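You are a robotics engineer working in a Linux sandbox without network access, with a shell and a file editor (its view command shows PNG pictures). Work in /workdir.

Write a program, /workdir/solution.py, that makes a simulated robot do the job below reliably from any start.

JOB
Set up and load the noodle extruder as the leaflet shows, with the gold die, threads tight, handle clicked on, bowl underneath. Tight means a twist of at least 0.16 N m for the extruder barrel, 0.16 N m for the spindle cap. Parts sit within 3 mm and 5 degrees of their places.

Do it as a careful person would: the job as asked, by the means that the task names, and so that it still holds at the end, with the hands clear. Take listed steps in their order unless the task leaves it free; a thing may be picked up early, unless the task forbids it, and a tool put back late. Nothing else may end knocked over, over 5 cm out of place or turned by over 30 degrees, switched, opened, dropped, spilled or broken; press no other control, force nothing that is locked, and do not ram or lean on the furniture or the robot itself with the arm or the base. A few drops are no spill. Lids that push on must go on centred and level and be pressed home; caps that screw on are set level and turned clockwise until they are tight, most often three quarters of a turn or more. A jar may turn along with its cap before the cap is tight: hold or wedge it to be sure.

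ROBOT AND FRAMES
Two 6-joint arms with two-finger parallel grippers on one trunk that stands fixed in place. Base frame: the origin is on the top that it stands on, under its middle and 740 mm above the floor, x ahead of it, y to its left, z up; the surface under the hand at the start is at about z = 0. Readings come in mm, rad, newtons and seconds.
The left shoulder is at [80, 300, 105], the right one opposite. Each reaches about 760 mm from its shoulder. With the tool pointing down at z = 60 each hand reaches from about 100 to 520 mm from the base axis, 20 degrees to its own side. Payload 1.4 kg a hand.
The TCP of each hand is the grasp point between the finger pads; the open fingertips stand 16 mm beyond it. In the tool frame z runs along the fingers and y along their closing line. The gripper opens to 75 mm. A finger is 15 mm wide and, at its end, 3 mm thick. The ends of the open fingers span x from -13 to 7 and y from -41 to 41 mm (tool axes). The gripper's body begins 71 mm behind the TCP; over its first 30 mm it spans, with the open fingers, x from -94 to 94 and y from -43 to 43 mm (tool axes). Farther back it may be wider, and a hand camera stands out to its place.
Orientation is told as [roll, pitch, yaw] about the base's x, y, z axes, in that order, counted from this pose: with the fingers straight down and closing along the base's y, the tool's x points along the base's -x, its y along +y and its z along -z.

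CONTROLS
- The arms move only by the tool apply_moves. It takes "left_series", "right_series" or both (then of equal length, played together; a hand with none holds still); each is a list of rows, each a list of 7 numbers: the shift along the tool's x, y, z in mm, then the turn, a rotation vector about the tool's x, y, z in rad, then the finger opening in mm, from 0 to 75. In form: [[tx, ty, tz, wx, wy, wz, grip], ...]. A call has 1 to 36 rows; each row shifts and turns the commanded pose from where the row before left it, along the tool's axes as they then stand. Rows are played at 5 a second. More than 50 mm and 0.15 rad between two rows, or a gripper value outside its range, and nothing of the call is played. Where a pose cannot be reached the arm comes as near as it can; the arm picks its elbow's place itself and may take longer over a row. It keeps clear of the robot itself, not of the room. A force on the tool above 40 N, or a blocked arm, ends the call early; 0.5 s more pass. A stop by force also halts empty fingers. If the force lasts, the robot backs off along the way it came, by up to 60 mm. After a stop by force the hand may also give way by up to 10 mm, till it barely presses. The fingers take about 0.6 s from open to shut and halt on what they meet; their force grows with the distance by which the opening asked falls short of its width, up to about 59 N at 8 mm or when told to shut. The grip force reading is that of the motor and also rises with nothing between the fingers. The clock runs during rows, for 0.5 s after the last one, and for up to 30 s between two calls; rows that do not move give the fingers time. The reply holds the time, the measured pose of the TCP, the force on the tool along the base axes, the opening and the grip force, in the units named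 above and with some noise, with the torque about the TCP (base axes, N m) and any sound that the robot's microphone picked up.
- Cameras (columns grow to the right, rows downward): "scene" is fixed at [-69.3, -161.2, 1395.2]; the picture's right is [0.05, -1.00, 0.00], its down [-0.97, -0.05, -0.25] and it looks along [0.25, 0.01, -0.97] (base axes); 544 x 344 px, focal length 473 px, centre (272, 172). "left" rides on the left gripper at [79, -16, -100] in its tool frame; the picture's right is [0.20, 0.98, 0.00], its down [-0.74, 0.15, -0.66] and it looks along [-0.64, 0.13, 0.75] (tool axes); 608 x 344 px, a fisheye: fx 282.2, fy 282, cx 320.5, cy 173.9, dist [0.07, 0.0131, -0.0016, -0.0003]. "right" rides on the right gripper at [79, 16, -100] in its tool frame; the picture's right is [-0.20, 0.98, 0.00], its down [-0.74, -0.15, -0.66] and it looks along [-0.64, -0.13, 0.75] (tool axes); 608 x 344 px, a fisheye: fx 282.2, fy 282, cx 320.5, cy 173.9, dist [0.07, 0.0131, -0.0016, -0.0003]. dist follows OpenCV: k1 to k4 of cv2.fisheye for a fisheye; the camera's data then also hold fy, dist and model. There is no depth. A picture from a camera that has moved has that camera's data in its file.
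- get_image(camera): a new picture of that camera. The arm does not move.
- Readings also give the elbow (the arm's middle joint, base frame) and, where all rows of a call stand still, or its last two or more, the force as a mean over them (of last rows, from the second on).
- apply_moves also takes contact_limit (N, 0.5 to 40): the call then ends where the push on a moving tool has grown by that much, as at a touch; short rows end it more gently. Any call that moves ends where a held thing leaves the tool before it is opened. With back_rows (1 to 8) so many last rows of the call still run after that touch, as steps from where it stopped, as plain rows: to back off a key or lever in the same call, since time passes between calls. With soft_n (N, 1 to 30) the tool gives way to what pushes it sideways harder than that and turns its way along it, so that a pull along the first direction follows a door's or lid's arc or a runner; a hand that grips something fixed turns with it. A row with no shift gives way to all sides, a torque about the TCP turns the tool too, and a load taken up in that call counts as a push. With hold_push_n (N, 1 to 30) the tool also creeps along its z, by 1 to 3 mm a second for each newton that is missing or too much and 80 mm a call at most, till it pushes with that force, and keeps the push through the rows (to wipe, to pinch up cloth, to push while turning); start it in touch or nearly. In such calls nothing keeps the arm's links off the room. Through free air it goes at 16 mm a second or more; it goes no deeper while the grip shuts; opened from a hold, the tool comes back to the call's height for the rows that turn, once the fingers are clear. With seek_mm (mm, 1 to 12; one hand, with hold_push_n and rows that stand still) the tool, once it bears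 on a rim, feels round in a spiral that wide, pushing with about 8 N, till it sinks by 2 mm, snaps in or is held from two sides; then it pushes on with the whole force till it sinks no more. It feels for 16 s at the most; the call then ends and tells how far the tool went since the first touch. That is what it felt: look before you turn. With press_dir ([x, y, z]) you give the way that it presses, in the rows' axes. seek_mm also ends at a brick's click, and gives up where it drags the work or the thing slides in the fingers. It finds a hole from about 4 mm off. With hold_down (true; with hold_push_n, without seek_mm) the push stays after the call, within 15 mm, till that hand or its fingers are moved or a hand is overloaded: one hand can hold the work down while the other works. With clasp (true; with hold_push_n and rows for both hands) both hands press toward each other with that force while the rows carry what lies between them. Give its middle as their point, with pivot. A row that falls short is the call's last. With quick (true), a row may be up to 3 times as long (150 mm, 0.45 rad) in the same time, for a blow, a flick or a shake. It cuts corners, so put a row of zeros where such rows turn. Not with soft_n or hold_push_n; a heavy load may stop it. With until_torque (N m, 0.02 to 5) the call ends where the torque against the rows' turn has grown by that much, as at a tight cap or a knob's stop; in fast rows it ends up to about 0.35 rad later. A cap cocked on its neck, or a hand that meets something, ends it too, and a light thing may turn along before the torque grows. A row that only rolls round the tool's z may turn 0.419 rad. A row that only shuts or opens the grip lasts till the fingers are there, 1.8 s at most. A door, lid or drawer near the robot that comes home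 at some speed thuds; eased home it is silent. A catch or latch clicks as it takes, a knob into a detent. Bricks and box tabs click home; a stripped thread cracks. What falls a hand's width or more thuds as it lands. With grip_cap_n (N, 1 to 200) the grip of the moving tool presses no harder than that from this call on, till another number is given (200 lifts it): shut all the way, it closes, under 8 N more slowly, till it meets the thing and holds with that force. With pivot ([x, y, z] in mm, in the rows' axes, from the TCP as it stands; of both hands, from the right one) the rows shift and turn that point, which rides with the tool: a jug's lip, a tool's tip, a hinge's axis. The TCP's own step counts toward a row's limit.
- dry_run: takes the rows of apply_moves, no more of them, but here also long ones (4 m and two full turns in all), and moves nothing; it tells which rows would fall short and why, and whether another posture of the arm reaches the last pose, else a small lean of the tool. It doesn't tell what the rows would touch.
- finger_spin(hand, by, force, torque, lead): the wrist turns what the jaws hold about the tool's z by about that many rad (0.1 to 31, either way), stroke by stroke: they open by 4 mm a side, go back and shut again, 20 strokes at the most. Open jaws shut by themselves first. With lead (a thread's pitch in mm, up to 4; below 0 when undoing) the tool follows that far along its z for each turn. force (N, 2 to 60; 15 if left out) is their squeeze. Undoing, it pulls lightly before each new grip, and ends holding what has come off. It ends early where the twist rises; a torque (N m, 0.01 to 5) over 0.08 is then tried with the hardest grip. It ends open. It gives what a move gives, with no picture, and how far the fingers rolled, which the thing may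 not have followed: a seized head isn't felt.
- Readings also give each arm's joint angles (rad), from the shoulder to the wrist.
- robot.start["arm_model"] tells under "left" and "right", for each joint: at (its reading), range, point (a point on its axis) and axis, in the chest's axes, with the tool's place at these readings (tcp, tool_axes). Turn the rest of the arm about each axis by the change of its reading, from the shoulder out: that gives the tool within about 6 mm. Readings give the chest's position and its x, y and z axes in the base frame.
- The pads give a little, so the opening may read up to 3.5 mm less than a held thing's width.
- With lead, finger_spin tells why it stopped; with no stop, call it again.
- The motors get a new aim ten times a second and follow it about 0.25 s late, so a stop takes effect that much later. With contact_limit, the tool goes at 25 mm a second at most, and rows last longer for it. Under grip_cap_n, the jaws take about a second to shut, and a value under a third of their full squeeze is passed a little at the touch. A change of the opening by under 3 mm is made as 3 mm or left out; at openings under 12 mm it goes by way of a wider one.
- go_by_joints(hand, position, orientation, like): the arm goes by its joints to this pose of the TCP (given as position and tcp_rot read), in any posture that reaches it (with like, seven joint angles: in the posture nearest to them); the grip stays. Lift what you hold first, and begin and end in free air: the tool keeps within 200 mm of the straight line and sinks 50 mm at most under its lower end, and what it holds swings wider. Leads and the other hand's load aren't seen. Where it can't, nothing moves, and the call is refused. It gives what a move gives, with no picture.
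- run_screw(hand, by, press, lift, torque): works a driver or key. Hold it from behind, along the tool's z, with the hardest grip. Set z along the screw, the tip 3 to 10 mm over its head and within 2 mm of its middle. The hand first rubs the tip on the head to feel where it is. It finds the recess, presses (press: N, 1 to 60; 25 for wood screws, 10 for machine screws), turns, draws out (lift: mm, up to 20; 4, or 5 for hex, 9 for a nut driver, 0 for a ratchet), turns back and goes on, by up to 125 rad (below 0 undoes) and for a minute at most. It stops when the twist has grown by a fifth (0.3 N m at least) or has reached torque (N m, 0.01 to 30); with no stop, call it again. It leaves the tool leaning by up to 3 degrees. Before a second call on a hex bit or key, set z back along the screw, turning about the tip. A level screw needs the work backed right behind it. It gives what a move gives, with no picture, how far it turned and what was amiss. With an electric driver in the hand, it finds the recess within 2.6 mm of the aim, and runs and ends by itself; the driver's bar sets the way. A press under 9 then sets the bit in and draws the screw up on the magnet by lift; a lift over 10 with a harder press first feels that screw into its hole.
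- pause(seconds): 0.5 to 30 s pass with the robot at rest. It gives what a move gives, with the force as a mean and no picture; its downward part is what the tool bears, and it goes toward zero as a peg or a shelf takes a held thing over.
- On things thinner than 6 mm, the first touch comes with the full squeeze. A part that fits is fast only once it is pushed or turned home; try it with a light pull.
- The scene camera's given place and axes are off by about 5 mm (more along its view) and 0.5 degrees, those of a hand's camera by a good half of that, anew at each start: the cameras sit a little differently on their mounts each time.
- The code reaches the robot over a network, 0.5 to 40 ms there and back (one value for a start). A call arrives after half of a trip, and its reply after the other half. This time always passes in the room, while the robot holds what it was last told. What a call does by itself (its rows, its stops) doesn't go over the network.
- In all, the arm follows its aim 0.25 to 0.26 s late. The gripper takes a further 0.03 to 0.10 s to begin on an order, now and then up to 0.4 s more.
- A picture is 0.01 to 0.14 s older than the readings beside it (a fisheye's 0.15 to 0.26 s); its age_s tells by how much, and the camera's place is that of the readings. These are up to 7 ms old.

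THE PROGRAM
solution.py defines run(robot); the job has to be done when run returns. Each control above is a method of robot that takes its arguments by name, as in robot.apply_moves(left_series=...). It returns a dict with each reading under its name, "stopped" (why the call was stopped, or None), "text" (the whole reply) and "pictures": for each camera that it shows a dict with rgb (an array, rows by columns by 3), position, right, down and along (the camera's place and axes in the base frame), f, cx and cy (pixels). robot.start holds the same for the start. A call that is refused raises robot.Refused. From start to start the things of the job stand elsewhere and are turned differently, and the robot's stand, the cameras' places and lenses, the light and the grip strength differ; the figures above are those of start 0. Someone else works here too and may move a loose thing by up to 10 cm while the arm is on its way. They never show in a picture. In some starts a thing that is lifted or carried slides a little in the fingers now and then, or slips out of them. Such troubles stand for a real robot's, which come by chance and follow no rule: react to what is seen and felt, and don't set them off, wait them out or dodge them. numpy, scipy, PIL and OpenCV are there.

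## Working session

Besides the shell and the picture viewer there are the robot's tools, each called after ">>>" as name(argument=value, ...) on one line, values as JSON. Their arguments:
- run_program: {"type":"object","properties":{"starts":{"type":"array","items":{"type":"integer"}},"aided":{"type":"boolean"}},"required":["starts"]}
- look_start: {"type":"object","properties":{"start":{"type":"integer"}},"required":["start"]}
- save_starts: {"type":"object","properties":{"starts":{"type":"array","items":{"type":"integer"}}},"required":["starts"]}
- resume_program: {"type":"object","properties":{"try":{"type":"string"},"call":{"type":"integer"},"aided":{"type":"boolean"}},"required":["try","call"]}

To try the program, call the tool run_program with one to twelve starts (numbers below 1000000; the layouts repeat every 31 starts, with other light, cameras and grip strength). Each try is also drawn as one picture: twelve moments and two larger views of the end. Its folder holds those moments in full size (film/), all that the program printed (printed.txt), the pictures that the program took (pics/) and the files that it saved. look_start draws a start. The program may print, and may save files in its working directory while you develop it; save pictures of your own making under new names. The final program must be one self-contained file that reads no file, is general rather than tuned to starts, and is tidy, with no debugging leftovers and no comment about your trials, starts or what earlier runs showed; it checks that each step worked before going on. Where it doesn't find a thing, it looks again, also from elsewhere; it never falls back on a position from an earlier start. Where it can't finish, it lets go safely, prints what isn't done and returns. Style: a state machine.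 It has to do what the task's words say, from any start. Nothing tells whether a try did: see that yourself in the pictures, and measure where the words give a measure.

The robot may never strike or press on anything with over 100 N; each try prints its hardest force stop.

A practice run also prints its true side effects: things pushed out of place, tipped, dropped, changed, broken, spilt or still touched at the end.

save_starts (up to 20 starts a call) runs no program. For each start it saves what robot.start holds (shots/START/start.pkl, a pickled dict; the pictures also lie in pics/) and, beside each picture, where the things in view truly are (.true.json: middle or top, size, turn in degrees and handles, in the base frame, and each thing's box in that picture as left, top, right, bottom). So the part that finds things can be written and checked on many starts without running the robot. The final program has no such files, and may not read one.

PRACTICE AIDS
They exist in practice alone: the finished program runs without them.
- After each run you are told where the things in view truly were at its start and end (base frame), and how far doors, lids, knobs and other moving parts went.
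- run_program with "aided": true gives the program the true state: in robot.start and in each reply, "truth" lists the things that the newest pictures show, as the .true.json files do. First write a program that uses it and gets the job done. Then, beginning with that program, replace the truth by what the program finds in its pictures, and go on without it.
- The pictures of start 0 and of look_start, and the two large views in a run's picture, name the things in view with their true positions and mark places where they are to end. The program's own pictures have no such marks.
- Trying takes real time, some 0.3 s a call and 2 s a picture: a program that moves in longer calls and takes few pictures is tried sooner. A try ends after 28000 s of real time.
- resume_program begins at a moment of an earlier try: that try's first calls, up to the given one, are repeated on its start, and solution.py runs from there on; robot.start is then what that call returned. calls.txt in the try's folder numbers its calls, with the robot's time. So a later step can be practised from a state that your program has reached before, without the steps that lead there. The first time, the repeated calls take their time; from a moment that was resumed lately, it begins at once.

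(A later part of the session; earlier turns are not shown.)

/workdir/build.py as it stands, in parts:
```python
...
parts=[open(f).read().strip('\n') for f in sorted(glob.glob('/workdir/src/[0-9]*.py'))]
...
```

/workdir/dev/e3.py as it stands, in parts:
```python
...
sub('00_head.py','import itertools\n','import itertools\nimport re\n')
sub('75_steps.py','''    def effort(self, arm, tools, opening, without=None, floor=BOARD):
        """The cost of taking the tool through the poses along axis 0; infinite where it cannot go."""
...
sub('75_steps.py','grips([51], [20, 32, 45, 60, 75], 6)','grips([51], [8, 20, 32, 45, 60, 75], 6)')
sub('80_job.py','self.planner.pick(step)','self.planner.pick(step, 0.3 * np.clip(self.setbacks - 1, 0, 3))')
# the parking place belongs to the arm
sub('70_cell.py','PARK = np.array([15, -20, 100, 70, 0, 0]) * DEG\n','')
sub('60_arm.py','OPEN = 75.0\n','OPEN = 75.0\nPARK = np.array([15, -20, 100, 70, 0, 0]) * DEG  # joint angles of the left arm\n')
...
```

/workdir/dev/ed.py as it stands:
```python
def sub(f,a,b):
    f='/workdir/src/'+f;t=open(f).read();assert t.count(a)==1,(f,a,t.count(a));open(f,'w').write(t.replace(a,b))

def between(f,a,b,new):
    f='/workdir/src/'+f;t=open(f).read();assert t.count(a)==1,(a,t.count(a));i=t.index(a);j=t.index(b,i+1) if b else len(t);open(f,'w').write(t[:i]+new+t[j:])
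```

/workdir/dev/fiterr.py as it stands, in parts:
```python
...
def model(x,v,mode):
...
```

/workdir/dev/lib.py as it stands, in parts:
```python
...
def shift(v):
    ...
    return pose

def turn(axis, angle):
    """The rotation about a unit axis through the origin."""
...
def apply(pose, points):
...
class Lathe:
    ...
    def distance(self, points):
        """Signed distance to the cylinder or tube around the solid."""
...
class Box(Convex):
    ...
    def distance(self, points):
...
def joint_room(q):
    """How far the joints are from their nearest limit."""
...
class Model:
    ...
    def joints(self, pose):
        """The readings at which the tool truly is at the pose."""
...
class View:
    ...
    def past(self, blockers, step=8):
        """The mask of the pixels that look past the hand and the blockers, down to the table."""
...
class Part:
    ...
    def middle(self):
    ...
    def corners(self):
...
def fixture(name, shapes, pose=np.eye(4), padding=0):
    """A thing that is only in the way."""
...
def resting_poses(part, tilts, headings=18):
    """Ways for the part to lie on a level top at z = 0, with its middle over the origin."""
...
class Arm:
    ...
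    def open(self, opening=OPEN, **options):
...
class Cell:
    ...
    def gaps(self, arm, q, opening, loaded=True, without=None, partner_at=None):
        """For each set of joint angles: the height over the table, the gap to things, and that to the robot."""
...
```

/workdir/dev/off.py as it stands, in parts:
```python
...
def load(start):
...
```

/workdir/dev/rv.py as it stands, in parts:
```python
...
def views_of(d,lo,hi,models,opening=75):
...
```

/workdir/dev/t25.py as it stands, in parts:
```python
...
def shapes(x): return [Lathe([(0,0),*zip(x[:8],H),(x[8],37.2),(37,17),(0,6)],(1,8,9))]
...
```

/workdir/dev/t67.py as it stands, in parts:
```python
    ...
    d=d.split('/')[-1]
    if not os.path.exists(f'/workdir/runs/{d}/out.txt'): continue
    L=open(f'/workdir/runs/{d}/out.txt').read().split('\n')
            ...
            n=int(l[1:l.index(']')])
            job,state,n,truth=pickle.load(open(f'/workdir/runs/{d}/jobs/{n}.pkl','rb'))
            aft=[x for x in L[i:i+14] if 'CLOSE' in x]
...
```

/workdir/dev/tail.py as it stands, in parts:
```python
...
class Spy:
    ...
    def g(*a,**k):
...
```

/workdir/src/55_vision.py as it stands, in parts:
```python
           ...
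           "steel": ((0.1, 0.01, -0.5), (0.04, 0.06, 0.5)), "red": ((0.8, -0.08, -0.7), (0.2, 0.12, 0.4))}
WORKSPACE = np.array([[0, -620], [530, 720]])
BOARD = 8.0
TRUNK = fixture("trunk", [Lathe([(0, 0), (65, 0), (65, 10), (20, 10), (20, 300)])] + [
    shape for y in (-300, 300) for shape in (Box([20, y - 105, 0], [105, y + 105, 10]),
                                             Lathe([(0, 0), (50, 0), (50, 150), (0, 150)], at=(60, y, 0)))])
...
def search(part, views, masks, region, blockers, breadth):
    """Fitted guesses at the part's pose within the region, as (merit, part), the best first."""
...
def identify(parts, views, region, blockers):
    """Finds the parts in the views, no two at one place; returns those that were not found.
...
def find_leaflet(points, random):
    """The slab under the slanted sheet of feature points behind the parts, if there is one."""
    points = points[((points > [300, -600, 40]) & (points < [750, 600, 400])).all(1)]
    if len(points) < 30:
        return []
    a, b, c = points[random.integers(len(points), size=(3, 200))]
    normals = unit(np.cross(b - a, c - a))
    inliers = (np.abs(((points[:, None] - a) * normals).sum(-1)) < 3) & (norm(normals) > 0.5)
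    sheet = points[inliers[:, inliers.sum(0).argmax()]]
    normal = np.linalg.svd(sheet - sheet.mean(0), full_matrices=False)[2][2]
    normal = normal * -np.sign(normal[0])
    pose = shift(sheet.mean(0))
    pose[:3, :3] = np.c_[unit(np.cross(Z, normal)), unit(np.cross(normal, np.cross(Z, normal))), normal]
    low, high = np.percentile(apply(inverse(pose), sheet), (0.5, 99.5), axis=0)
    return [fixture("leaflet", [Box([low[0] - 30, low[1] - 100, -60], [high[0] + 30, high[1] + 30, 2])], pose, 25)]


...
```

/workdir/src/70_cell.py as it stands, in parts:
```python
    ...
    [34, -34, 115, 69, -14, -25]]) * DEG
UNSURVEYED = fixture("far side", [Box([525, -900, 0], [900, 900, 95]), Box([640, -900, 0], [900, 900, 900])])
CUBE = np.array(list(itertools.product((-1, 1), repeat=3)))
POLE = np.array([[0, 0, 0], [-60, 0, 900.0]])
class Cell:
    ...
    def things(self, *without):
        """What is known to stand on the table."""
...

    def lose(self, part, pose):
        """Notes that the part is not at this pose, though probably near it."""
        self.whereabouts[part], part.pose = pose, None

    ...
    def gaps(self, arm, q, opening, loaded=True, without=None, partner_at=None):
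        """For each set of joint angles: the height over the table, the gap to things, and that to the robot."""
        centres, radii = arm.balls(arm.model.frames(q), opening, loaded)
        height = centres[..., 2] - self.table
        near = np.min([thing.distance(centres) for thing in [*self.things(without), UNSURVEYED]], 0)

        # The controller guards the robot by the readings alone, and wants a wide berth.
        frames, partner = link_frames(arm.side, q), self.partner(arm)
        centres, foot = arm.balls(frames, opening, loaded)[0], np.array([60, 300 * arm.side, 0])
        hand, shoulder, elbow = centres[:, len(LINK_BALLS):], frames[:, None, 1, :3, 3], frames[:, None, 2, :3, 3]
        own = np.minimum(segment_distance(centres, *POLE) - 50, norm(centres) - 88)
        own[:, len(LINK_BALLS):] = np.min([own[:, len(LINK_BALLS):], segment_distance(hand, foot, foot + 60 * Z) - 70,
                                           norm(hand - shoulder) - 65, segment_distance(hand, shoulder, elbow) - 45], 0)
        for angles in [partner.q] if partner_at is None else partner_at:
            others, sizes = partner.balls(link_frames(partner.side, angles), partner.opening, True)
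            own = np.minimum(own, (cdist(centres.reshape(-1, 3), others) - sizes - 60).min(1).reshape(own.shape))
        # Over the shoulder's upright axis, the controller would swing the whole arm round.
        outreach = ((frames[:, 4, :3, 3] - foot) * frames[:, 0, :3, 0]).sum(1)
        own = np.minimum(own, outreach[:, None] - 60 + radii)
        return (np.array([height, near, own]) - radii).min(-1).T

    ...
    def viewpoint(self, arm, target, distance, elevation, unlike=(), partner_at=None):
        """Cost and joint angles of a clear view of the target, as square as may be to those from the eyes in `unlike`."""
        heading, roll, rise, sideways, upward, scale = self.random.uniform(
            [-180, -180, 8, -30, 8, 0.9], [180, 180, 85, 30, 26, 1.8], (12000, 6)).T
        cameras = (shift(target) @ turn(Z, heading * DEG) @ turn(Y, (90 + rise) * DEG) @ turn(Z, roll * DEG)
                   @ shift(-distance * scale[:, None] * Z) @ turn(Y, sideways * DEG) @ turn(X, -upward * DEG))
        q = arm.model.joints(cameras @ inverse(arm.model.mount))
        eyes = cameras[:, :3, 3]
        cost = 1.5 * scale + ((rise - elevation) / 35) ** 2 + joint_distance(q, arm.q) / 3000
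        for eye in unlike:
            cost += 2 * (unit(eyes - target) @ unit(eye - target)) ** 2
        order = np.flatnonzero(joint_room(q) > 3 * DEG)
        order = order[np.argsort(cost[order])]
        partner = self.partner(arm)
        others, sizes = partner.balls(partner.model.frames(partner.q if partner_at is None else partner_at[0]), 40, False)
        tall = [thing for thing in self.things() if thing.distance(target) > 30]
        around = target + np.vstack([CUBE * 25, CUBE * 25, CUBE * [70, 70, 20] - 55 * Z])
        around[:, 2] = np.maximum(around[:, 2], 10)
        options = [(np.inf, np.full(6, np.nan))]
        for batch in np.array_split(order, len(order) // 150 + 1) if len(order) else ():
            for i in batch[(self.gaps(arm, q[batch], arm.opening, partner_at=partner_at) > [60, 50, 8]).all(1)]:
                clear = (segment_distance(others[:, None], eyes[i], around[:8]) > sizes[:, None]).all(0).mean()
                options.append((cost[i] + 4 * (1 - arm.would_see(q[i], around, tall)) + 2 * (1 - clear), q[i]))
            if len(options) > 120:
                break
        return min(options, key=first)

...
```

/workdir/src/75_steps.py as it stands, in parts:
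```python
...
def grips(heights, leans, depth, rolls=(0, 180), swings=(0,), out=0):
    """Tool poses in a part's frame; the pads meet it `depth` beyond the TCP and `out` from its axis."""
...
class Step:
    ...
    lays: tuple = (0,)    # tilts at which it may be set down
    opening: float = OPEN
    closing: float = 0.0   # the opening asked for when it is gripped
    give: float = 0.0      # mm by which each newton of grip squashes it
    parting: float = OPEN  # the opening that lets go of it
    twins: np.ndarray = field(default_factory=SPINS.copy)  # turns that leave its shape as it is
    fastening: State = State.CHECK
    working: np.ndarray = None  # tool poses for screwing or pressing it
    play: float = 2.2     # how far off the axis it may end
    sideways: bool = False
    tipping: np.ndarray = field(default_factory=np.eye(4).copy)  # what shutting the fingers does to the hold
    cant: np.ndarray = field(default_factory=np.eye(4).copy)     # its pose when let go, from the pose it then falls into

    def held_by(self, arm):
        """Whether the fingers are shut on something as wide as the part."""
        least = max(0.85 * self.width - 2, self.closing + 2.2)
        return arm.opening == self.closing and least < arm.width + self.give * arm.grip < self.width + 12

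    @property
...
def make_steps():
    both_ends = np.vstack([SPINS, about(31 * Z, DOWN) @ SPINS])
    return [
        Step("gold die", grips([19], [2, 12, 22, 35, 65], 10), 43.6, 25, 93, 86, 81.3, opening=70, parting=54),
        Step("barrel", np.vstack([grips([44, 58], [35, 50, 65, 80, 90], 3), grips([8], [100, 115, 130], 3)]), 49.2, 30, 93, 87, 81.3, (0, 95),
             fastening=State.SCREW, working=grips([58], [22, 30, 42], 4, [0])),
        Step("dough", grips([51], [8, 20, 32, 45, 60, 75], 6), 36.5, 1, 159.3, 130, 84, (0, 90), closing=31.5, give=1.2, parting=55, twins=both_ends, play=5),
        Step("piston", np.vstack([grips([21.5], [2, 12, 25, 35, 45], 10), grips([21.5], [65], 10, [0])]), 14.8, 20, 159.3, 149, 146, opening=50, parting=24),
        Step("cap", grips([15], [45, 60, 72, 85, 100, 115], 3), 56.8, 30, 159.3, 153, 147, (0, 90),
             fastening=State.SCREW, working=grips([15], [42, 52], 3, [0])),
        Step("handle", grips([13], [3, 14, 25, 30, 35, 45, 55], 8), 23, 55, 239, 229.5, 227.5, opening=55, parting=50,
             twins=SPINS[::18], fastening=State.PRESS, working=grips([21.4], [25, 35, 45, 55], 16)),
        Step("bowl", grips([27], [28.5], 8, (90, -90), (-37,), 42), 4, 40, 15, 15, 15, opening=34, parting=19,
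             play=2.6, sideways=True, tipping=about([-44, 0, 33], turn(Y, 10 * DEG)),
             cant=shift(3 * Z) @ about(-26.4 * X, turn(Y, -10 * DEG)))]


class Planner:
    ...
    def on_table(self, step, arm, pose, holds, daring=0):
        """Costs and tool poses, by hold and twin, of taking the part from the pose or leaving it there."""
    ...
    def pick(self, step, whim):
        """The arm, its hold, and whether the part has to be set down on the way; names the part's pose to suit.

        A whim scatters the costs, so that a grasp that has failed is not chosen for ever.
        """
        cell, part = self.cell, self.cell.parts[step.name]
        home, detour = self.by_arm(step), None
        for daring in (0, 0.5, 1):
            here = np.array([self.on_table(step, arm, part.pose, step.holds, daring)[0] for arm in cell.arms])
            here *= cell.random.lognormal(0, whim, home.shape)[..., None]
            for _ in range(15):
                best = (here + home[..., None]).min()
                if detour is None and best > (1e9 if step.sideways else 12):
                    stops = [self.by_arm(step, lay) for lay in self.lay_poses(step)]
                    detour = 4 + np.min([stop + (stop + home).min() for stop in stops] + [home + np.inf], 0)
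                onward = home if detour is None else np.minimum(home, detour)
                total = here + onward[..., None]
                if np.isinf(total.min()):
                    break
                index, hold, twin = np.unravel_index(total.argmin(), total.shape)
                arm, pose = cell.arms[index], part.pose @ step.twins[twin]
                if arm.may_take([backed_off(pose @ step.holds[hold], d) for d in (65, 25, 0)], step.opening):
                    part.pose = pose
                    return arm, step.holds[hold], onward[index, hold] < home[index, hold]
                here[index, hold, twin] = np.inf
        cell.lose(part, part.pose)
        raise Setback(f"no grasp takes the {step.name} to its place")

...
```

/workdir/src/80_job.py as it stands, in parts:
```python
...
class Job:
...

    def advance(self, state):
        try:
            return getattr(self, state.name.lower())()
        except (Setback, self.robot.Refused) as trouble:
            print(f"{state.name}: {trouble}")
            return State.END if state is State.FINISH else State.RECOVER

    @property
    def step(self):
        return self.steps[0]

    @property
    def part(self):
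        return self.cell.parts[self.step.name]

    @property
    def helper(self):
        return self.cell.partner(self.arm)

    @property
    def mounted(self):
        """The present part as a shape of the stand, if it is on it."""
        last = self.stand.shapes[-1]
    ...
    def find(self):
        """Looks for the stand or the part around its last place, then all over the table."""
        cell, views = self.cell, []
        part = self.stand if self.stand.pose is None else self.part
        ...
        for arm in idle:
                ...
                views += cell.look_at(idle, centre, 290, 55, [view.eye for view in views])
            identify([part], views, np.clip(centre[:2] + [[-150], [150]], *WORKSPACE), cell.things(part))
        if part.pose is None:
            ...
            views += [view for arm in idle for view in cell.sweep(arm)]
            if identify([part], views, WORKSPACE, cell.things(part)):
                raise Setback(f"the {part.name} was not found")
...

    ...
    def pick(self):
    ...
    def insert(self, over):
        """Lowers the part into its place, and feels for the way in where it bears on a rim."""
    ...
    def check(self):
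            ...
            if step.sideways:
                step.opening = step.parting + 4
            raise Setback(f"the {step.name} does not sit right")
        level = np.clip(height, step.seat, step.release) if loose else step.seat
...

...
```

View /workdir/view/a.png

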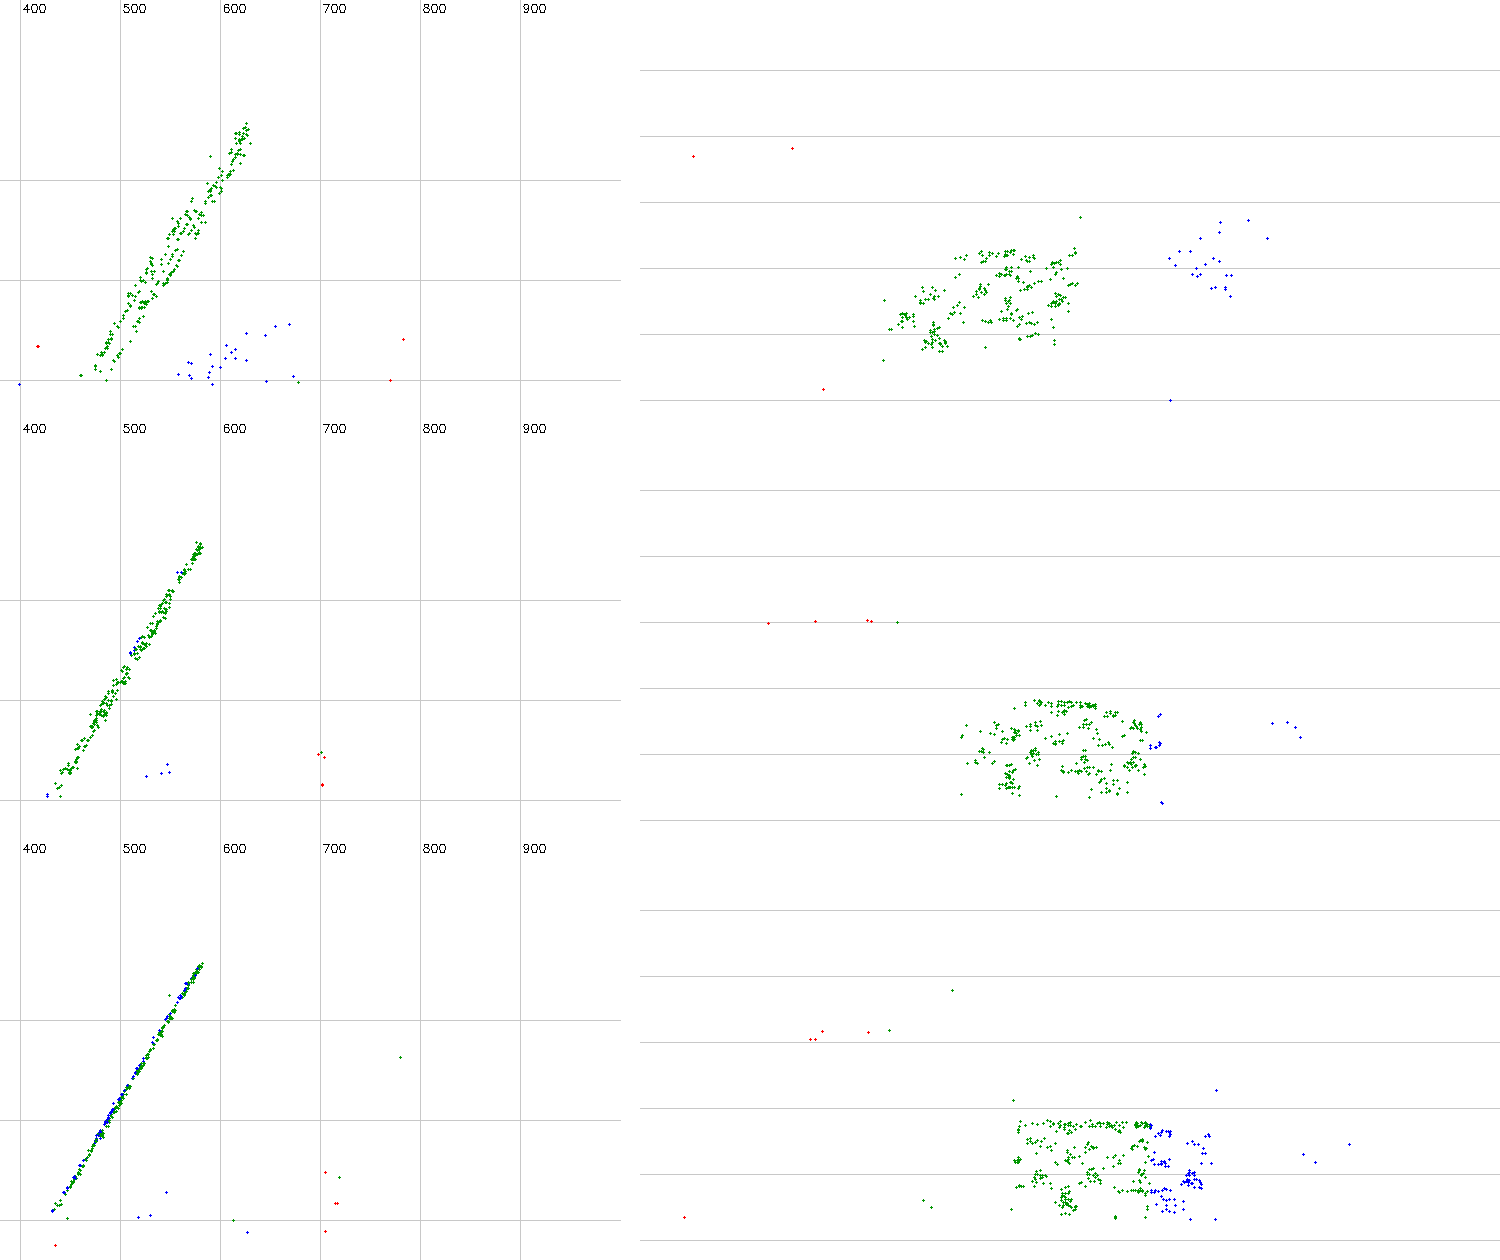

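```bash
cd /workdir/dev; grep -n "UNSURVEYED\|WORKSPACE\|\.width" ../src/*.py | grep -v "arm.width\|self.width" | cut -c1-170; python3 - <<'E'
from ed import *
sub('55_vision.py','''WORKSPACE = np.array([[0, -620], [530, 720]])
''','''WORKSPACE = np.array([[0, -620], [530, 720]])
TABLE = np.array([[-20, -650], [680, 760]])  # as far as a part may roll
''')
sub('55_vision.py','''low[1] - 100, -60]''','''low[1] - 100, -170]''')
sub('70_cell.py','''UNSURVEYED = fixture("far side", [Box([525, -900, 0], [900, 900, 95]), Box([640, -900, 0], [900, 900, 900])])
''','')
sub('70_cell.py','''    def lose(self, part, pose):''','''    @property
    def far_side(self):
        """The room beyond the parts, which is not surveyed and is kept out of."""
        reach = max([0] + [part.middle[0] for part in self.parts.values() if part.pose is not None])
        low, high = np.clip(reach + 70, [WORKSPACE[1, 0], 640], TABLE[1, 0])
        return fixture("far side", [Box([low, -900, 0], [900, 900, 95]), Box([high, -900, 0], [900, 900, 900])])

    def lose(self, part, pose):''')
sub('70_cell.py','UNSURVEYED]','self.far_side]')
sub('70_cell.py','''if thing.distance(target) > 30]''','''if thing.distance(target) > 30 or thing in self.fixtures]''')
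sub('80_job.py','''[[-150], [150]], *WORKSPACE)''','''[[-150], [150]], *TABLE)''')
sub('80_job.py','''            if identify([part], views, WORKSPACE, cell.things(part)):''','''            if identify([part], views, TABLE, cell.things(part)):''')
sub('75_steps.py','''    play: float = 2.2 ''','''    spare: tuple = ()     # holds and width by which it can be fetched out of a tight spot
    play: float = 2.2 ''')
sub('75_steps.py','''        least = max(0.85 * self.width - 2, self.closing + 2.2)
        return arm.opening == self.closing and least < arm.width + self.give * arm.grip < self.width + 12
''','''        return arm.opening == self.closing and any(
            max(0.85 * width - 2, self.closing + 2.2) < arm.width + self.give * arm.grip < width + 12
            for width in (self.width, *self.spare[1:]))
''')
sub('75_steps.py','''working=grips([15], [42, 52], 3, [0])),''','''working=grips([15], [42, 52], 3, [0]),
             spare=(grips([55, 70], [15, 30, 45, 60, 75, 90], 10), 10.6)),''')
sub('75_steps.py','''        cell.lose(part, part.pose)
''','''        if step.spare:
            return *self.pick(replace(step, holds=step.spare[0], spare=()), whim)[:2], True
        cell.lose(part, part.pose)
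''')
sub('75_steps.py','''play=2.6, sideways=True''','''play=2.0, sideways=True''')
sub('75_steps.py','''cant=shift(3 * Z) @''','''cant=shift([-0.7, 0, 3]) @''')
sub('80_job.py','''                step.opening = step.parting + 4
''','''                step.opening, step.play = step.parting + 4, min(step.play + 0.25, 2.7)
''')
E
cd ..; python3 build.py; cat > dev/t69.py <<'E'
import sys;sys.path.insert(0,'/workdir/dev')
from rv import *
from sf import draw
job,state,n,truth=pickle.load(open('/workdir/runs/060_start150/jobs/596.pkl','rb'))
fresh={s.name:s for s in make_steps()};job.steps=[fresh[s.name] for s in job.steps]
cell=job.cell;cap=cell.parts['cap'];L=cell.fixtures[0];b=L.shapes[0];print(b.__dict__.keys())
lo,hi=b.corners.min(0),b.corners.max(0);lo[2]=-170;L.shapes=[Box(lo,hi)]
for a,z in((636,647),(655,668),(636,790)):
    V=views_of('060_start150',a,z,{a.name:a.model for a in job.cell.arms});cap.pose=None
    B=[*cell.things(cap),TRUNK];masks=[v.past(B) for v in V]
    print(len(V),[(round(m,2),g.middle.round()) for m,g in search(cap,V,masks,TABLE,B,1)[:3]])
    print(identify([cap],V,TABLE,cell.things(cap)),cap.pose is not None and (cap.middle,apply(cap.pose,46*Z)))
step=job.step
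p=cell.whereabouts[cap];cap.pose=shift([615,477,21+cell.table]-apply(p,46*Z))@p
for H in(step.holds,step.spare[0]):
  for d in (0,.5,1):
    print(d,[job.planner.on_table(step,a,cap.pose,H,d)[0].min(1).round(1) for a in cell.arms][0])
E
python3 dev/t69.py
```

```text
../src/55_vision.py:10:WORKSPACE = np.array([[0, -620], [530, 720]])
../src/70_cell.py:10:UNSURVEYED = fixture("far side", [Box([525, -900, 0], [900, 900, 95]), Box([640, -900, 0], [900, 900, 900])])
../src/70_cell.py:60:        near = np.min([thing.distance(centres) for thing in [*self.things(without), UNSURVEYED]], 0)
../src/75_steps.py:120:        cost = np.maximum([self.effort(arm, way, step.width, part) for way in step.ways_in(stand, tools)],
../src/80_job.py:76:        if identify([self.stand], views, WORKSPACE, cell.things(self.stand)):
../src/80_job.py:79:        identify([part for part in cell.parts.values() if part is not self.stand], views, WORKSPACE, cell.things())
../src/80_job.py:96:            identify([part], views, np.clip(centre[:2] + [[-150], [150]], *WORKSPACE), cell.things(part))
../src/80_job.py:101:            if identify([part], views, WORKSPACE, cell.things(part)):
../src/80_job.py:135:                arm.open(step.width + gap, grip_cap_n=200)
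dict_keys(['corners', 'planes', 'low', 'high', 'drawn'])
4 [(np.float64(0.34), array([574., 452.,  37.])), (np.float64(0.29), array([654., 780.,  38.])), (np.float64(0.19), array([595., 790.,  36.]))]
[Part(name='cap', shapes=[<lib.Lathe object at 0x7f9a842d7350>, <lib.Lathe object at 0x7f9a842d7050>, <lib.Lathe object at 0x7f9a8426e990>], colours=('steel', 'white'), centre=14, radius=22, rests=(75, 92, 108), falls=(0,), mass=0.15, round=True, soft=False, padding=0.0, marks=[(('gold', 'pale gold'), 35, 9)], pose=None)] False
4 [(np.float64(0.37), array([616., 456.,  26.])), (np.float64(0.28), array([612., 454.,  28.])), (np.float64(0.25), array([608., 453.,  34.]))]
[Part(name='cap', shapes=[<lib.Lathe object at 0x7f9a842d7350>, <lib.Lathe object at 0x7f9a842d7050>, <lib.Lathe object at 0x7f9a8426e990>], colours=('steel', 'white'), centre=14, radius=22, rests=(75, 92, 108), falls=(0,), mass=0.15, round=True, soft=False, padding=0.0, marks=[(('gold', 'pale gold'), 35, 9)], pose=None)] False
41 [(np.float64(0.58), array([617., 454.,  24.])), (np.float64(0.38), array([587., 451.,  32.])), (np.float64(0.31), array([584., 455.,  40.]))]
[] (array([617.07, 453.9 ,  23.88]), array([623.18, 483.12,  12.35]))
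0 [inf inf inf inf inf inf inf inf inf inf inf inf]
0.5 [inf inf inf inf inf inf inf inf inf inf inf inf]
1 [inf inf inf inf inf inf inf inf inf inf inf inf]
0 [inf inf inf inf inf inf inf inf inf inf inf inf inf inf inf inf inf inf inf inf inf inf inf inf]
0.5 [inf inf inf inf inf inf inf inf inf inf inf inf inf inf inf inf inf inf inf inf inf inf inf inf]
1 [inf inf inf inf inf inf inf inf inf inf inf inf inf inf inf inf inf inf inf inf inf inf inf inf]
```

```bash
cd /workdir; cat > dev/t70.py <<'E'
import sys;sys.path.insert(0,'/workdir/dev')
from rv import *
job,state,n,truth=pickle.load(open('/workdir/runs/060_start150/jobs/596.pkl','rb'))
fresh={s.name:s for s in make_steps()};job.steps=[fresh[s.name] for s in job.steps]
cell=job.cell;cap=cell.parts['cap'];L=cell.fixtures[0];b=L.shapes[0]
lo,hi=b.corners.min(0),b.corners.max(0);lo[2]=-170;L.shapes=[Box(lo,hi)]
step=job.step;arm=cell.arms[0]
p=cell.whereabouts[cap];cap.pose=shift([615,477,21+cell.table]-apply(p,46*Z))@p
print(cell.table,cap.corners[:,2].min(),LOWEST/DEG,HIGHEST/DEG)
for name,H in(('main',step.holds),('spare',step.spare[0])):
  for i,h in enumerate(H):
    T=cap.pose@SPINS@h;q=arm.model.joints(T);r=joint_room(q)/DEG
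    ok=np.flatnonzero(r>0)
    if not len(ok): print(name,i,'no ik');continue
    g=cell.gaps(arm,q[ok],75,False,cap,[PARK*cell.arms[1].mirror]);k=np.minimum(g[:,0],g[:,1]).argmax()
    print(name,i,len(ok),g[k].round(),r[ok][k].round(),T[ok][k][:3,2].round(2),T[ok][k][:3,1].round(2))
E
python3 dev/t70.py
```

```text
-4.28993986321909 -4.262359176653966 [-147.82  -88.01   28.65  -88.01  -88.01 -117.97] [147.82 117.97 174.98  88.01  88.01 117.97]
main 0 no ik
main 1 no ik
main 2 no ik
main 3 1 [-44. -29. 202.] 3.0 [ 0.61 -0.8   0.03] [0.3  0.26 0.92]
main 4 2 [-50. -26. 157.] 13.0 [ 0.68 -0.7  -0.2 ] [-0.45 -0.18 -0.87]
main 5 2 [-22. -28. 250.] 14.0 [ 0.68 -0.7  -0.2 ] [0.45 0.18 0.87]
main 6 5 [-17. -21. 167.] 14.0 [ 0.59 -0.56 -0.58] [-0.7  -0.02 -0.71]
main 7 4 [ -8. -35. 247.] 9.0 [ 0.71 -0.55 -0.44] [0.59 0.1  0.8 ]
main 8 7 [ -6. -19. 225.] 42.0 [ 0.67 -0.33 -0.66] [-0.7  -0.02 -0.71]
main 9 7 [ -8. -53. 251.] 18.0 [ 0.78 -0.32 -0.53] [0.59 0.1  0.8 ]
main 10 8 [ -8. -17. 251.] 40.0 [ 0.81 -0.07 -0.58] [-0.59 -0.1  -0.8 ]
main 11 9 [ -8. -65. 250.] 23.0 [ 0.81 -0.07 -0.58] [0.59 0.1  0.8 ]
spare 0 no ik
spare 1 no ik
spare 2 no ik
spare 3 no ik
spare 4 no ik
spare 5 no ik
spare 6 no ik
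spare 7 no ik
spare 8 2 [-60.  13. 154.] 14.0 [ 0.71 -0.66 -0.23] [-0.45 -0.18 -0.87]
spare 9 3 [-31.  -4. 249.] 10.0 [ 0.71 -0.66 -0.23] [0.45 0.18 0.87]
spare 10 4 [-34.  -1. 191.] 29.0 [ 0.74 -0.48 -0.48] [-0.59 -0.1  -0.8 ]
spare 11 4 [-19. -26. 247.] 9.0 [ 0.74 -0.48 -0.48] [0.59 0.1  0.8 ]
spare 12 no ik
spare 13 no ik
spare 14 no ik
spare 15 no ik
spare 16 no ik
spare 17 no ik
spare 18 no ik
spare 19 no ik
spare 20 1 [-74.  22. 159.] 12.0 [ 0.78 -0.63 -0.07] [-0.3  -0.26 -0.92]
spare 21 3 [-36.   8. 248.] 8.0 [ 0.71 -0.66 -0.23] [0.45 0.18 0.87]
spare 22 4 [-40.   9. 186.] 21.0 [ 0.74 -0.48 -0.48] [-0.59 -0.1  -0.8 ]
spare 23 4 [-24. -13. 246.] 7.0 [ 0.74 -0.48 -0.48] [0.59 0.1  0.8 ]
```

```bash
cd /workdir; cat > dev/t71.py <<'E'
import sys;sys.path.insert(0,'/workdir/dev')
from rv import *
rng=np.random.default_rng(0);R=[]
name=sys.argv[1]
for d in sorted(glob.glob('/workdir/runs/060*')):
    n=[l[1:l.index(']')] for l in open(d+'/out.txt') if f'== PICK {name}' in l][0]
    job,state,n,truth=pickle.load(open(f'{d}/jobs/{n}.pkl','rb'))
    fresh={s.name:s for s in make_steps()};step=fresh[name];cell=job.cell;cap=cell.parts[name]
    L=cell.fixtures[0];b=L.shapes[0];lo,hi=b.corners.min(0),b.corners.max(0);lo[2]=-170;L.shapes=[Box(lo,hi)]
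    obst=[*cell.things(cap),TRUNK];start=cap.middle*[1,1,0];k=0
    while k<12:
        a=rng.uniform(0,2*np.pi);u=np.array([np.cos(a),np.sin(a),0]);p0=start+rng.normal(0,50,3)*[1,1,0]
        lay=turn(Z,a+rng.choice([-1,1])*np.pi/2+rng.normal(0,.3))@resting_poses(cap,[111 if name=='cap' else 95],1)[0]
        hit=None
        for s in range(0,300,2):
            pose=shift(p0+s*u+cell.table*Z)@lay;c=cap.at(pose).corners
            g=[o.distance(c).min() for o in obst]
            if min(g)<0: hit=obst[np.argmin(g)].name;break
        if hit is None or s==0: continue
        k+=1;cap.pose=shift(-rng.uniform(0,6)*u)@pose
        ok=lambda st,H,dd:any(np.isfinite(job.planner.on_table(st,a,cap.pose,H,dd)[0].min()) for a in cell.arms)
        r=[ok(step,step.holds,0),ok(step,step.holds,1)]+([ok(replace(step,opening=34),step.spare[0],1)] if step.spare else [])
        R.append((hit,r))
for h in set(h for h,_ in R):
    A=np.array([r for x,r in R if x==h]);print(h,len(A),A.mean(0).round(2),A.any(1).mean().round(2))
E
python3 dev/t71.py cap; python3 dev/t71.py barrel
```

```text
stand 18 [1.   1.   0.94] 1.0
slotted die 28 [0.93 1.   0.71] 1.0
trunk 29 [0.45 0.86 1.  ] 1.0
leaflet 21 [1.   1.   0.81] 1.0
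trunk 29 [0.79 1.  ] 1.0
leaflet 8 [1. 1.] 1.0
slotted die 18 [1. 1.] 1.0
stand 21 [0.86 1.  ] 1.0
cap 20 [0.9 1. ] 1.0
```

```bash
cd /workdir/dev; python3 - <<'E'
from ed import *
sub('75_steps.py','''    spare: tuple = ()     # holds and width by which it can be fetched out of a tight spot
''','')
sub('75_steps.py','''        return arm.opening == self.closing and any(
            max(0.85 * width - 2, self.closing + 2.2) < arm.width + self.give * arm.grip < width + 12
            for width in (self.width, *self.spare[1:]))
''','''        least = max(0.85 * self.width - 2, self.closing + 2.2)
        return arm.opening == self.closing and least < arm.width + self.give * arm.grip < self.width + 12
''')
sub('75_steps.py','''working=grips([15], [42, 52], 3, [0]),
             spare=(grips([55, 70], [15, 30, 45, 60, 75, 90], 10), 10.6)),''','''working=grips([15], [42, 52], 3, [0])),''')
sub('75_steps.py','''        if step.spare:
            return *self.pick(replace(step, holds=step.spare[0], spare=()), whim)[:2], True
''','')
E
cd ..; for s in 148 153; do grep -B8 -A10 "no free way" runs/060_start$s/out.txt | cut -c1-180; echo; done; grep -A22 "does not sit right" runs/060_start153/out.txt | cut -c1-160
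```

```text
[704]   fit#105 n2 handle 0.71 d[-0.8 -0.1 -0.1] r0.6
[705]   settled [-0.7 -0.5  0.6]
[707]   shut left 22.9 (56.0, 0.0)
[710]   fit#106 n1 handle 0.56 d[-0.1 -0.1  0.7] r1.1
[710]   fit#107 n30 handle 0.58 d[-1.9  0.6 -9.8] r10.7
[710]   fit#108 n10 handle 0.25 d[ 4.3  0.1 -0.2] r5.5
[710] == CARRY handle t=1544 real=2009 cpu=155
[714]   fit#109 n2 stand 0.69 d[-0.4  0.1 -0.7] r0.0
CARRY: no free way for the left arm
[714] == RECOVER handle t=1559 real=2034 cpu=159
[716] == CARRY handle t=1563 real=2039 cpu=159
[719]   fit#110 n2 stand 0.69 d[ 0.4 -0.  -0.6] r0.2
[728]   fit#111 n1 handle 0.64 d[-2.9 -0.8  0.4] r1.0
[728]   fit#112 n1 stand 0.64 d[-2.1  0.6  2. ] r0.3 handle 0.76 d[ 0. -0. -0.] r1.2
[728]   CLOSE#113 handle c [  1.7  -1.3 280.8] tilt 1.0 true c [  1.8  -1.3 280.5] tilt 1 eyes [  18 -130  297] [228 -54 428] [ 118 -169  288]
[730] == SEAT handle t=1593 real=2086 cpu=163
[738]   fit#114 n1 handle 0.67 d[ 0.1  0.2 -0.2] r0.5
[738]   fit#115 n1 stand 0.62 d[-1.1  1.  -0.4] r0.3 handle 0.74 d[ 0. -0. -0.] r0.8
[738]   CLOSE#116 handle c [  0.1   0.2 256.4] tilt 0.5 true c [  0.1   0.1 256.5] tilt 1 eyes [  15 -129  274] [ 117 -169  287] [216 126 334]

[620]   plan left lean 45 relay False
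[628]   fit#94 n2 handle 0.70 d[0.2 1.6 1.4] r0.2
[631]   fit#95 n2 handle 0.70 d[-1.3 -0.9  1.2] r0.6
[632]   settled [-0.8  0.2  0.3]
[634]   shut left 22.9 (60.2, 0.0)
[637]   fit#96 n1 handle 0.63 d[-0.3  0.3  1.1] r1.0
[637] == CARRY handle t=1338 real=1858 cpu=134
[640]   fit#97 n2 stand 0.62 d[ 1.6 -2.2 -1.3] r0.3
CARRY: no free way for the left arm
[640] == RECOVER handle t=1347 real=1875 cpu=137
[642] == CARRY handle t=1351 real=1881 cpu=137
[645]   fit#98 n2 stand 0.69 d[-1.5  0.9 -0.4] r0.3
[656]   fit#99 n1 handle 0.71 d[-1.7 -0.8  0.3] r0.7
[656]   fit#100 n1 stand 0.65 d[-2.1  2.   2. ] r0.5 handle 0.74 d[ 0. -0. -0.] r0.6
[656]   CLOSE#101 handle c [  1.6  -1.5 283.4] tilt 0.7 true c [  1.5  -0.2 282.5] tilt 1 eyes [  20 -135  302] [ 301 -105  326] [ 116 -252  312]
[658] == SEAT handle t=1398 real=1954 cpu=140
[666]   fit#102 n1 handle 0.64 d[-0.8 -0.4  0. ] r0.4
[666]   fit#103 n1 stand 0.64 d[-2.3 -2.1 -0.5] r0.2 handle 0.74 d[ 0.  0. -0.] r0.2
[666]   CLOSE#104 handle c [ -0.7  -0.5 257.7] tilt 0.5 true c [ -0.4   0.4 257.5] tilt 0 eyes [  18 -133  278] [ 115 -252  311] [238 118 365]

CHECK: the bowl does not sit right
[760] == RECOVER bowl t=1616 real=2243 cpu=162
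[762] == PICK bowl t=1621 real=2247 cpu=162
[763]   plan left lean 45 relay False
[770]   fit#126 n2 bowl 0.60 d[-2.6  4.   1.1] r0.3
[773]   fit#127 n2 bowl 0.59 d[ 0.9 -1.4 -0.3] r0.7
[783]   settled [-1.6 -0.1 -1.1]
[785]   shut left 4.1 (36.4, 0.1)
[788]   fit#128 n1 bowl 0.70 d[-2.2  1.6  1.4] r0.2
[788] == CARRY bowl t=1668 real=2304 cpu=165
[791]   fit#129 n2 stand 0.53 d[-1.1 -0.7  0. ] r0.4
[791] == SEAT bowl t=1677 real=2326 cpu=166
[798]   fit#130 n1 bowl 0.72 d[-0.1  0.3 -0.1] r0.1
[798]   fit#131 n1 stand 0.59 d[-1.7  3.2  3.2] r0.4 bowl 0.72 d[ 0. -0. -0.] r0.3
[798]   CLOSE#132 bowl c [-2.2  3.9 48.6] tilt 9.8 true c [-2.3  4.2 48.5] tilt 11 eyes [ -95 -116   70] [300 -86 107] [142 -39 277]
[806]   settled [-0.2 -0.3  0.3]
[814]   fit#133 n1 bowl 0.64 d[-1.2  0.1  0.6] r0.9
[814]   fit#134 n1 stand 0.61 d[-3.   1.1 -2. ] r0.5 bowl 0.62 d[ 0. -0.  0.] r0.3
[814]   CLOSE#135 bowl c [ 2.3 -2.9 43.5] tilt 11.1 true c [ 1.6 -3.4 42.5] tilt 12 eyes [ -91 -121   67] [142 -39 277] [314 -70  87]
[815]   settled [0.3 0.1 0.8]
[817] == CHECK bowl t=1717 real=2398 cpu=169
[824]   fit#136 n2 stand 0.55 d[ 2.  -1.1 -2.2] r0.6
[824]   fit#137 n1 stand 0.60 d[ 0.2 -0.2 -0.4] r0.3 bowl 0.64 d[-0.4  1.1  0.6] r0.0
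```

```bash
cd /workdir; for s in 147 149 152 154; do awk '/== SCREW/{p=1} /== CHECK/{p=0} p' runs/060_start$s/out.txt | grep -v "fit#\|settled\|TEXT" | cut -c1-190 | sed 's/stopped in row/row/; s/the commanded pose is now the measured one//' ; done | head -90
```

```text
[255] == SCREW barrel t=544 real=759 cpu=75
[267]   shut left 49.8 (16.6, 0.0)
[268]   twist 26 / 26 T [-0.11 -0.27 -0.02] F [-5.4  0.1 -5. ]
[277]   shut left 49.9 (15.8, 0.1)
[278]   twist 26 / 26 T [ 0.08 -0.17  0.03] F [ 2.2 -1.2 -1.8]
[285]   shut left 49.9 (15.9, 0.1)
[286]   twist 26 / 26 T [-0.07 -0.38  0.07] F [-5.8 -0.3 -0.4]
[294]   shut left 49.8 (16.4, 0.1)
[295]   twist 26 / 26 T [ 0.07 -0.14  0.06] F [-2.3 -0.6 -0.6]
[302]   shut left 49.9 (16.9, 0.2)
[303]   twist 26 / 26 T [0.01 0.17 0.1 ] F [-1.9 -1.7 -0.3]
[310]   shut left 49.6 (16.7, 0.1)
[311]   STOP row 19 (left hand): the torque grew by the amount asked;  [0.04, -0.06, -0.14] [-0.02, -0.01, -0.01]
[312]   twist 18 / 26 T [-0.03 -0.1   0.08] F [-1.7 -0.5  0.1]
[319]   shut left 49.6 (16.8, 0.0)
[533] == SCREW cap t=1095 real=1493 cpu=113
[544]   shut left 57.4 (16.6, 0.0)
[545]   twist 23 / 23 T [ 0.01 -0.19  0.08] F [-3.9 -2.6  0.9]
[554]   shut left 57.8 (16.4, 0.0)
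[555]   twist 23 / 23 T [0.06 0.01 0.03] F [ 0.5 -1.   0. ]
[567]   shut left 57.8 (16.6, 0.1)
[568]   twist 23 / 23 T [-0.11 -0.03  0.03] F [-2.1 -0.3  0.2]
[575]   shut left 57.8 (16.5, 0.1)
[576]   twist 23 / 23 T [0.1  0.16 0.05] F [-0.5 -2.   0.3]
[583]   shut left 57.8 (16.6, 0.1)
[584]   twist 23 / 23 T [ 0.02 -0.06  0.07] F [-2.9 -1.8  0.8]
[591]   shut left 57.4 (16.2, 0.0)
[592]   twist 23 / 23 T [ 0.03 -0.08  0.05] F [-1.8 -1.6 -0.6]
[599]   shut left 57.0 (16.4, 0.1)
[600]   STOP row 13 (left hand): the torque grew by the amount asked;  [-0.11, 0.01, -0.27] [-0.02, 0.01, 0.01]
[601]   twist 12 / 23 T [-0.14 -0.14 -0.06] F [-1.   0.5  0.6]
[608]   shut left 57.4 (21.4, 0.1)
[249] == SCREW barrel t=523 real=729 cpu=79
[259]   shut left 49.6 (17.4, 0.1)
[260]   twist 29 / 29 T [ 0.   -0.06 -0.04] F [-1.4  0.2 -0.8]
[271]   shut left 50.0 (16.1, 0.1)
[272]   twist 29 / 29 T [ 0.15 -0.04  0.09] F [-5.7  0.  -3.1]
[279]   shut left 50.1 (17.2, 0.1)
[280]   twist 29 / 29 T [-0.04 -0.08  0.04] F [-2.7 -0.1 -1.8]
[287]   shut left 50.0 (16.1, 0.0)
[288]   twist 29 / 29 T [-0.01 -0.17  0.02] F [ 0.2 -0.4  0.8]
[296]   shut left 49.7 (16.9, 0.0)
[297]   twist 29 / 29 T [0.19 0.19 0.07] F [-2.9  0.  -0.3]
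[304]   shut left 49.6 (17.0, 0.1)
[305]   STOP row 5 (left hand): the torque grew by the amount asked;  [-0.13, -0.08, -0.17] [0.0, -0.01, -0.01]
[306]   twist 4 / 29 T [-0.1   0.01 -0.07] F [0.7 0.  0.2]
[313]   shut left 49.7 (16.9, 0.1)
[533] == SCREW cap t=1077 real=1500 cpu=121
[544]   shut left 57.1 (17.1, 0.0)
[545]   twist 27 / 27 T [0.08 0.13 0.06] F [-1.1 -0.5 -1.7]
[555]   shut left 57.5 (16.4, 0.0)
[556]   twist 27 / 27 T [0.23 0.22 0.09] F [-2.9 -3.  -2.6]
[563]   shut left 57.8 (17.3, 0.0)
[564]   twist 27 / 27 T [ 0.08  0.16 -0.03] F [-1.6 -2.8 -3.3]
[572]   shut left 57.5 (16.4, 0.1)
[573]   twist 27 / 27 T [ 0.11 -0.03  0.  ] F [ 0.2 -1.2  1. ]
[580]   shut left 56.8 (17.5, 0.0)
[581]   twist 27 / 27 T [0.07 0.19 0.05] F [-2.7 -1.7 -1.3]
[588]   shut left 57.5 (17.1, 0.1)
[589]   STOP row 14 (left hand): the torque grew by the amount asked;  [0.02, 0.09, -0.25] [-0.03, 0.02, 0.03]
[590]   twist 13 / 27 T [ 0.    0.16 -0.08] F [0.4 0.2 1.8]
[597]   shut left 57.7 (17.0, 0.1)
[261] == SCREW barrel t=561 real=789 cpu=76
[270]   shut left 50.0 (20.2, 0.0)
[271]   twist 29 / 29 T [-0.06 -0.12  0.03] F [-3.6 -0.9 -2. ]
[278]   shut left 49.6 (19.8, 0.1)
[279]   twist 29 / 29 T [ 0.01 -0.04  0.01] F [-2.9 -1.1 -1.2]
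[288]   shut left 50.0 (20.1, 0.1)
[289]   twist 29 / 29 T [ 0.06 -0.04 -0.03] F [-2.2 -1.5  0.3]
[300]   shut left 50.0 (17.4, 0.0)
[301]   twist 29 / 29 T [-0.11 -0.34  0.02] F [-5.3  0.9 -3. ]
[309]   shut left 50.0 (20.9, 0.0)
[310]   twist 29 / 29 T [ 0.07 -0.35  0.1 ] F [-3.7 -1.  -3.3]
[317]   shut left 50.0 (19.6, 0.1)
[318]   STOP row 4 (left hand): the torque grew by the amount asked;  [-0.2, -0.02, -0.15] [0.03, -0.01, -0.03]
[319]   twist 3 / 29 T [-0.11 -0.09 -0.05] F [-2.   2.3 -1.1]
[326]   shut left 50.0 (19.6, 0.0)
[588] == SCREW cap t=1149 real=1585 cpu=124
[599]   shut left 57.0 (20.1, 0.1)
[600]   twist 27 / 27 T [0.14 0.21 0.05] F [-1.2 -1.8 -1.1]
[610]   shut left 57.4 (20.7, 0.0)
[611]   twist 27 / 27 T [-0.03 -0.08  0.05] F [-2.8 -1.1 -3.1]
[618]   shut left 57.7 (20.6, 0.0)
[619]   twist 27 / 27 T [0.2  0.23 0.08] F [-5.2 -3.6 -1.1]
[626]   shut left 57.7 (20.0, 0.1)
[627]   twist 27 / 27 T [ 0.01  0.22 -0.03] F [-1.5 -2.8 -2.6]
[634]   shut left 57.0 (21.0, 0.1)
[635]   twist 27 / 27 T [-0.04  0.02  0.02] F [-1.4 -0.3 -3.1]
[645]   shut left 57.4 (19.6, 0.1)
[646]   STOP row 14 (left hand): the torque grew by the amount asked;  [-0.01, 0.02, -0.3] [0.0, -0.03, 0.01]
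```

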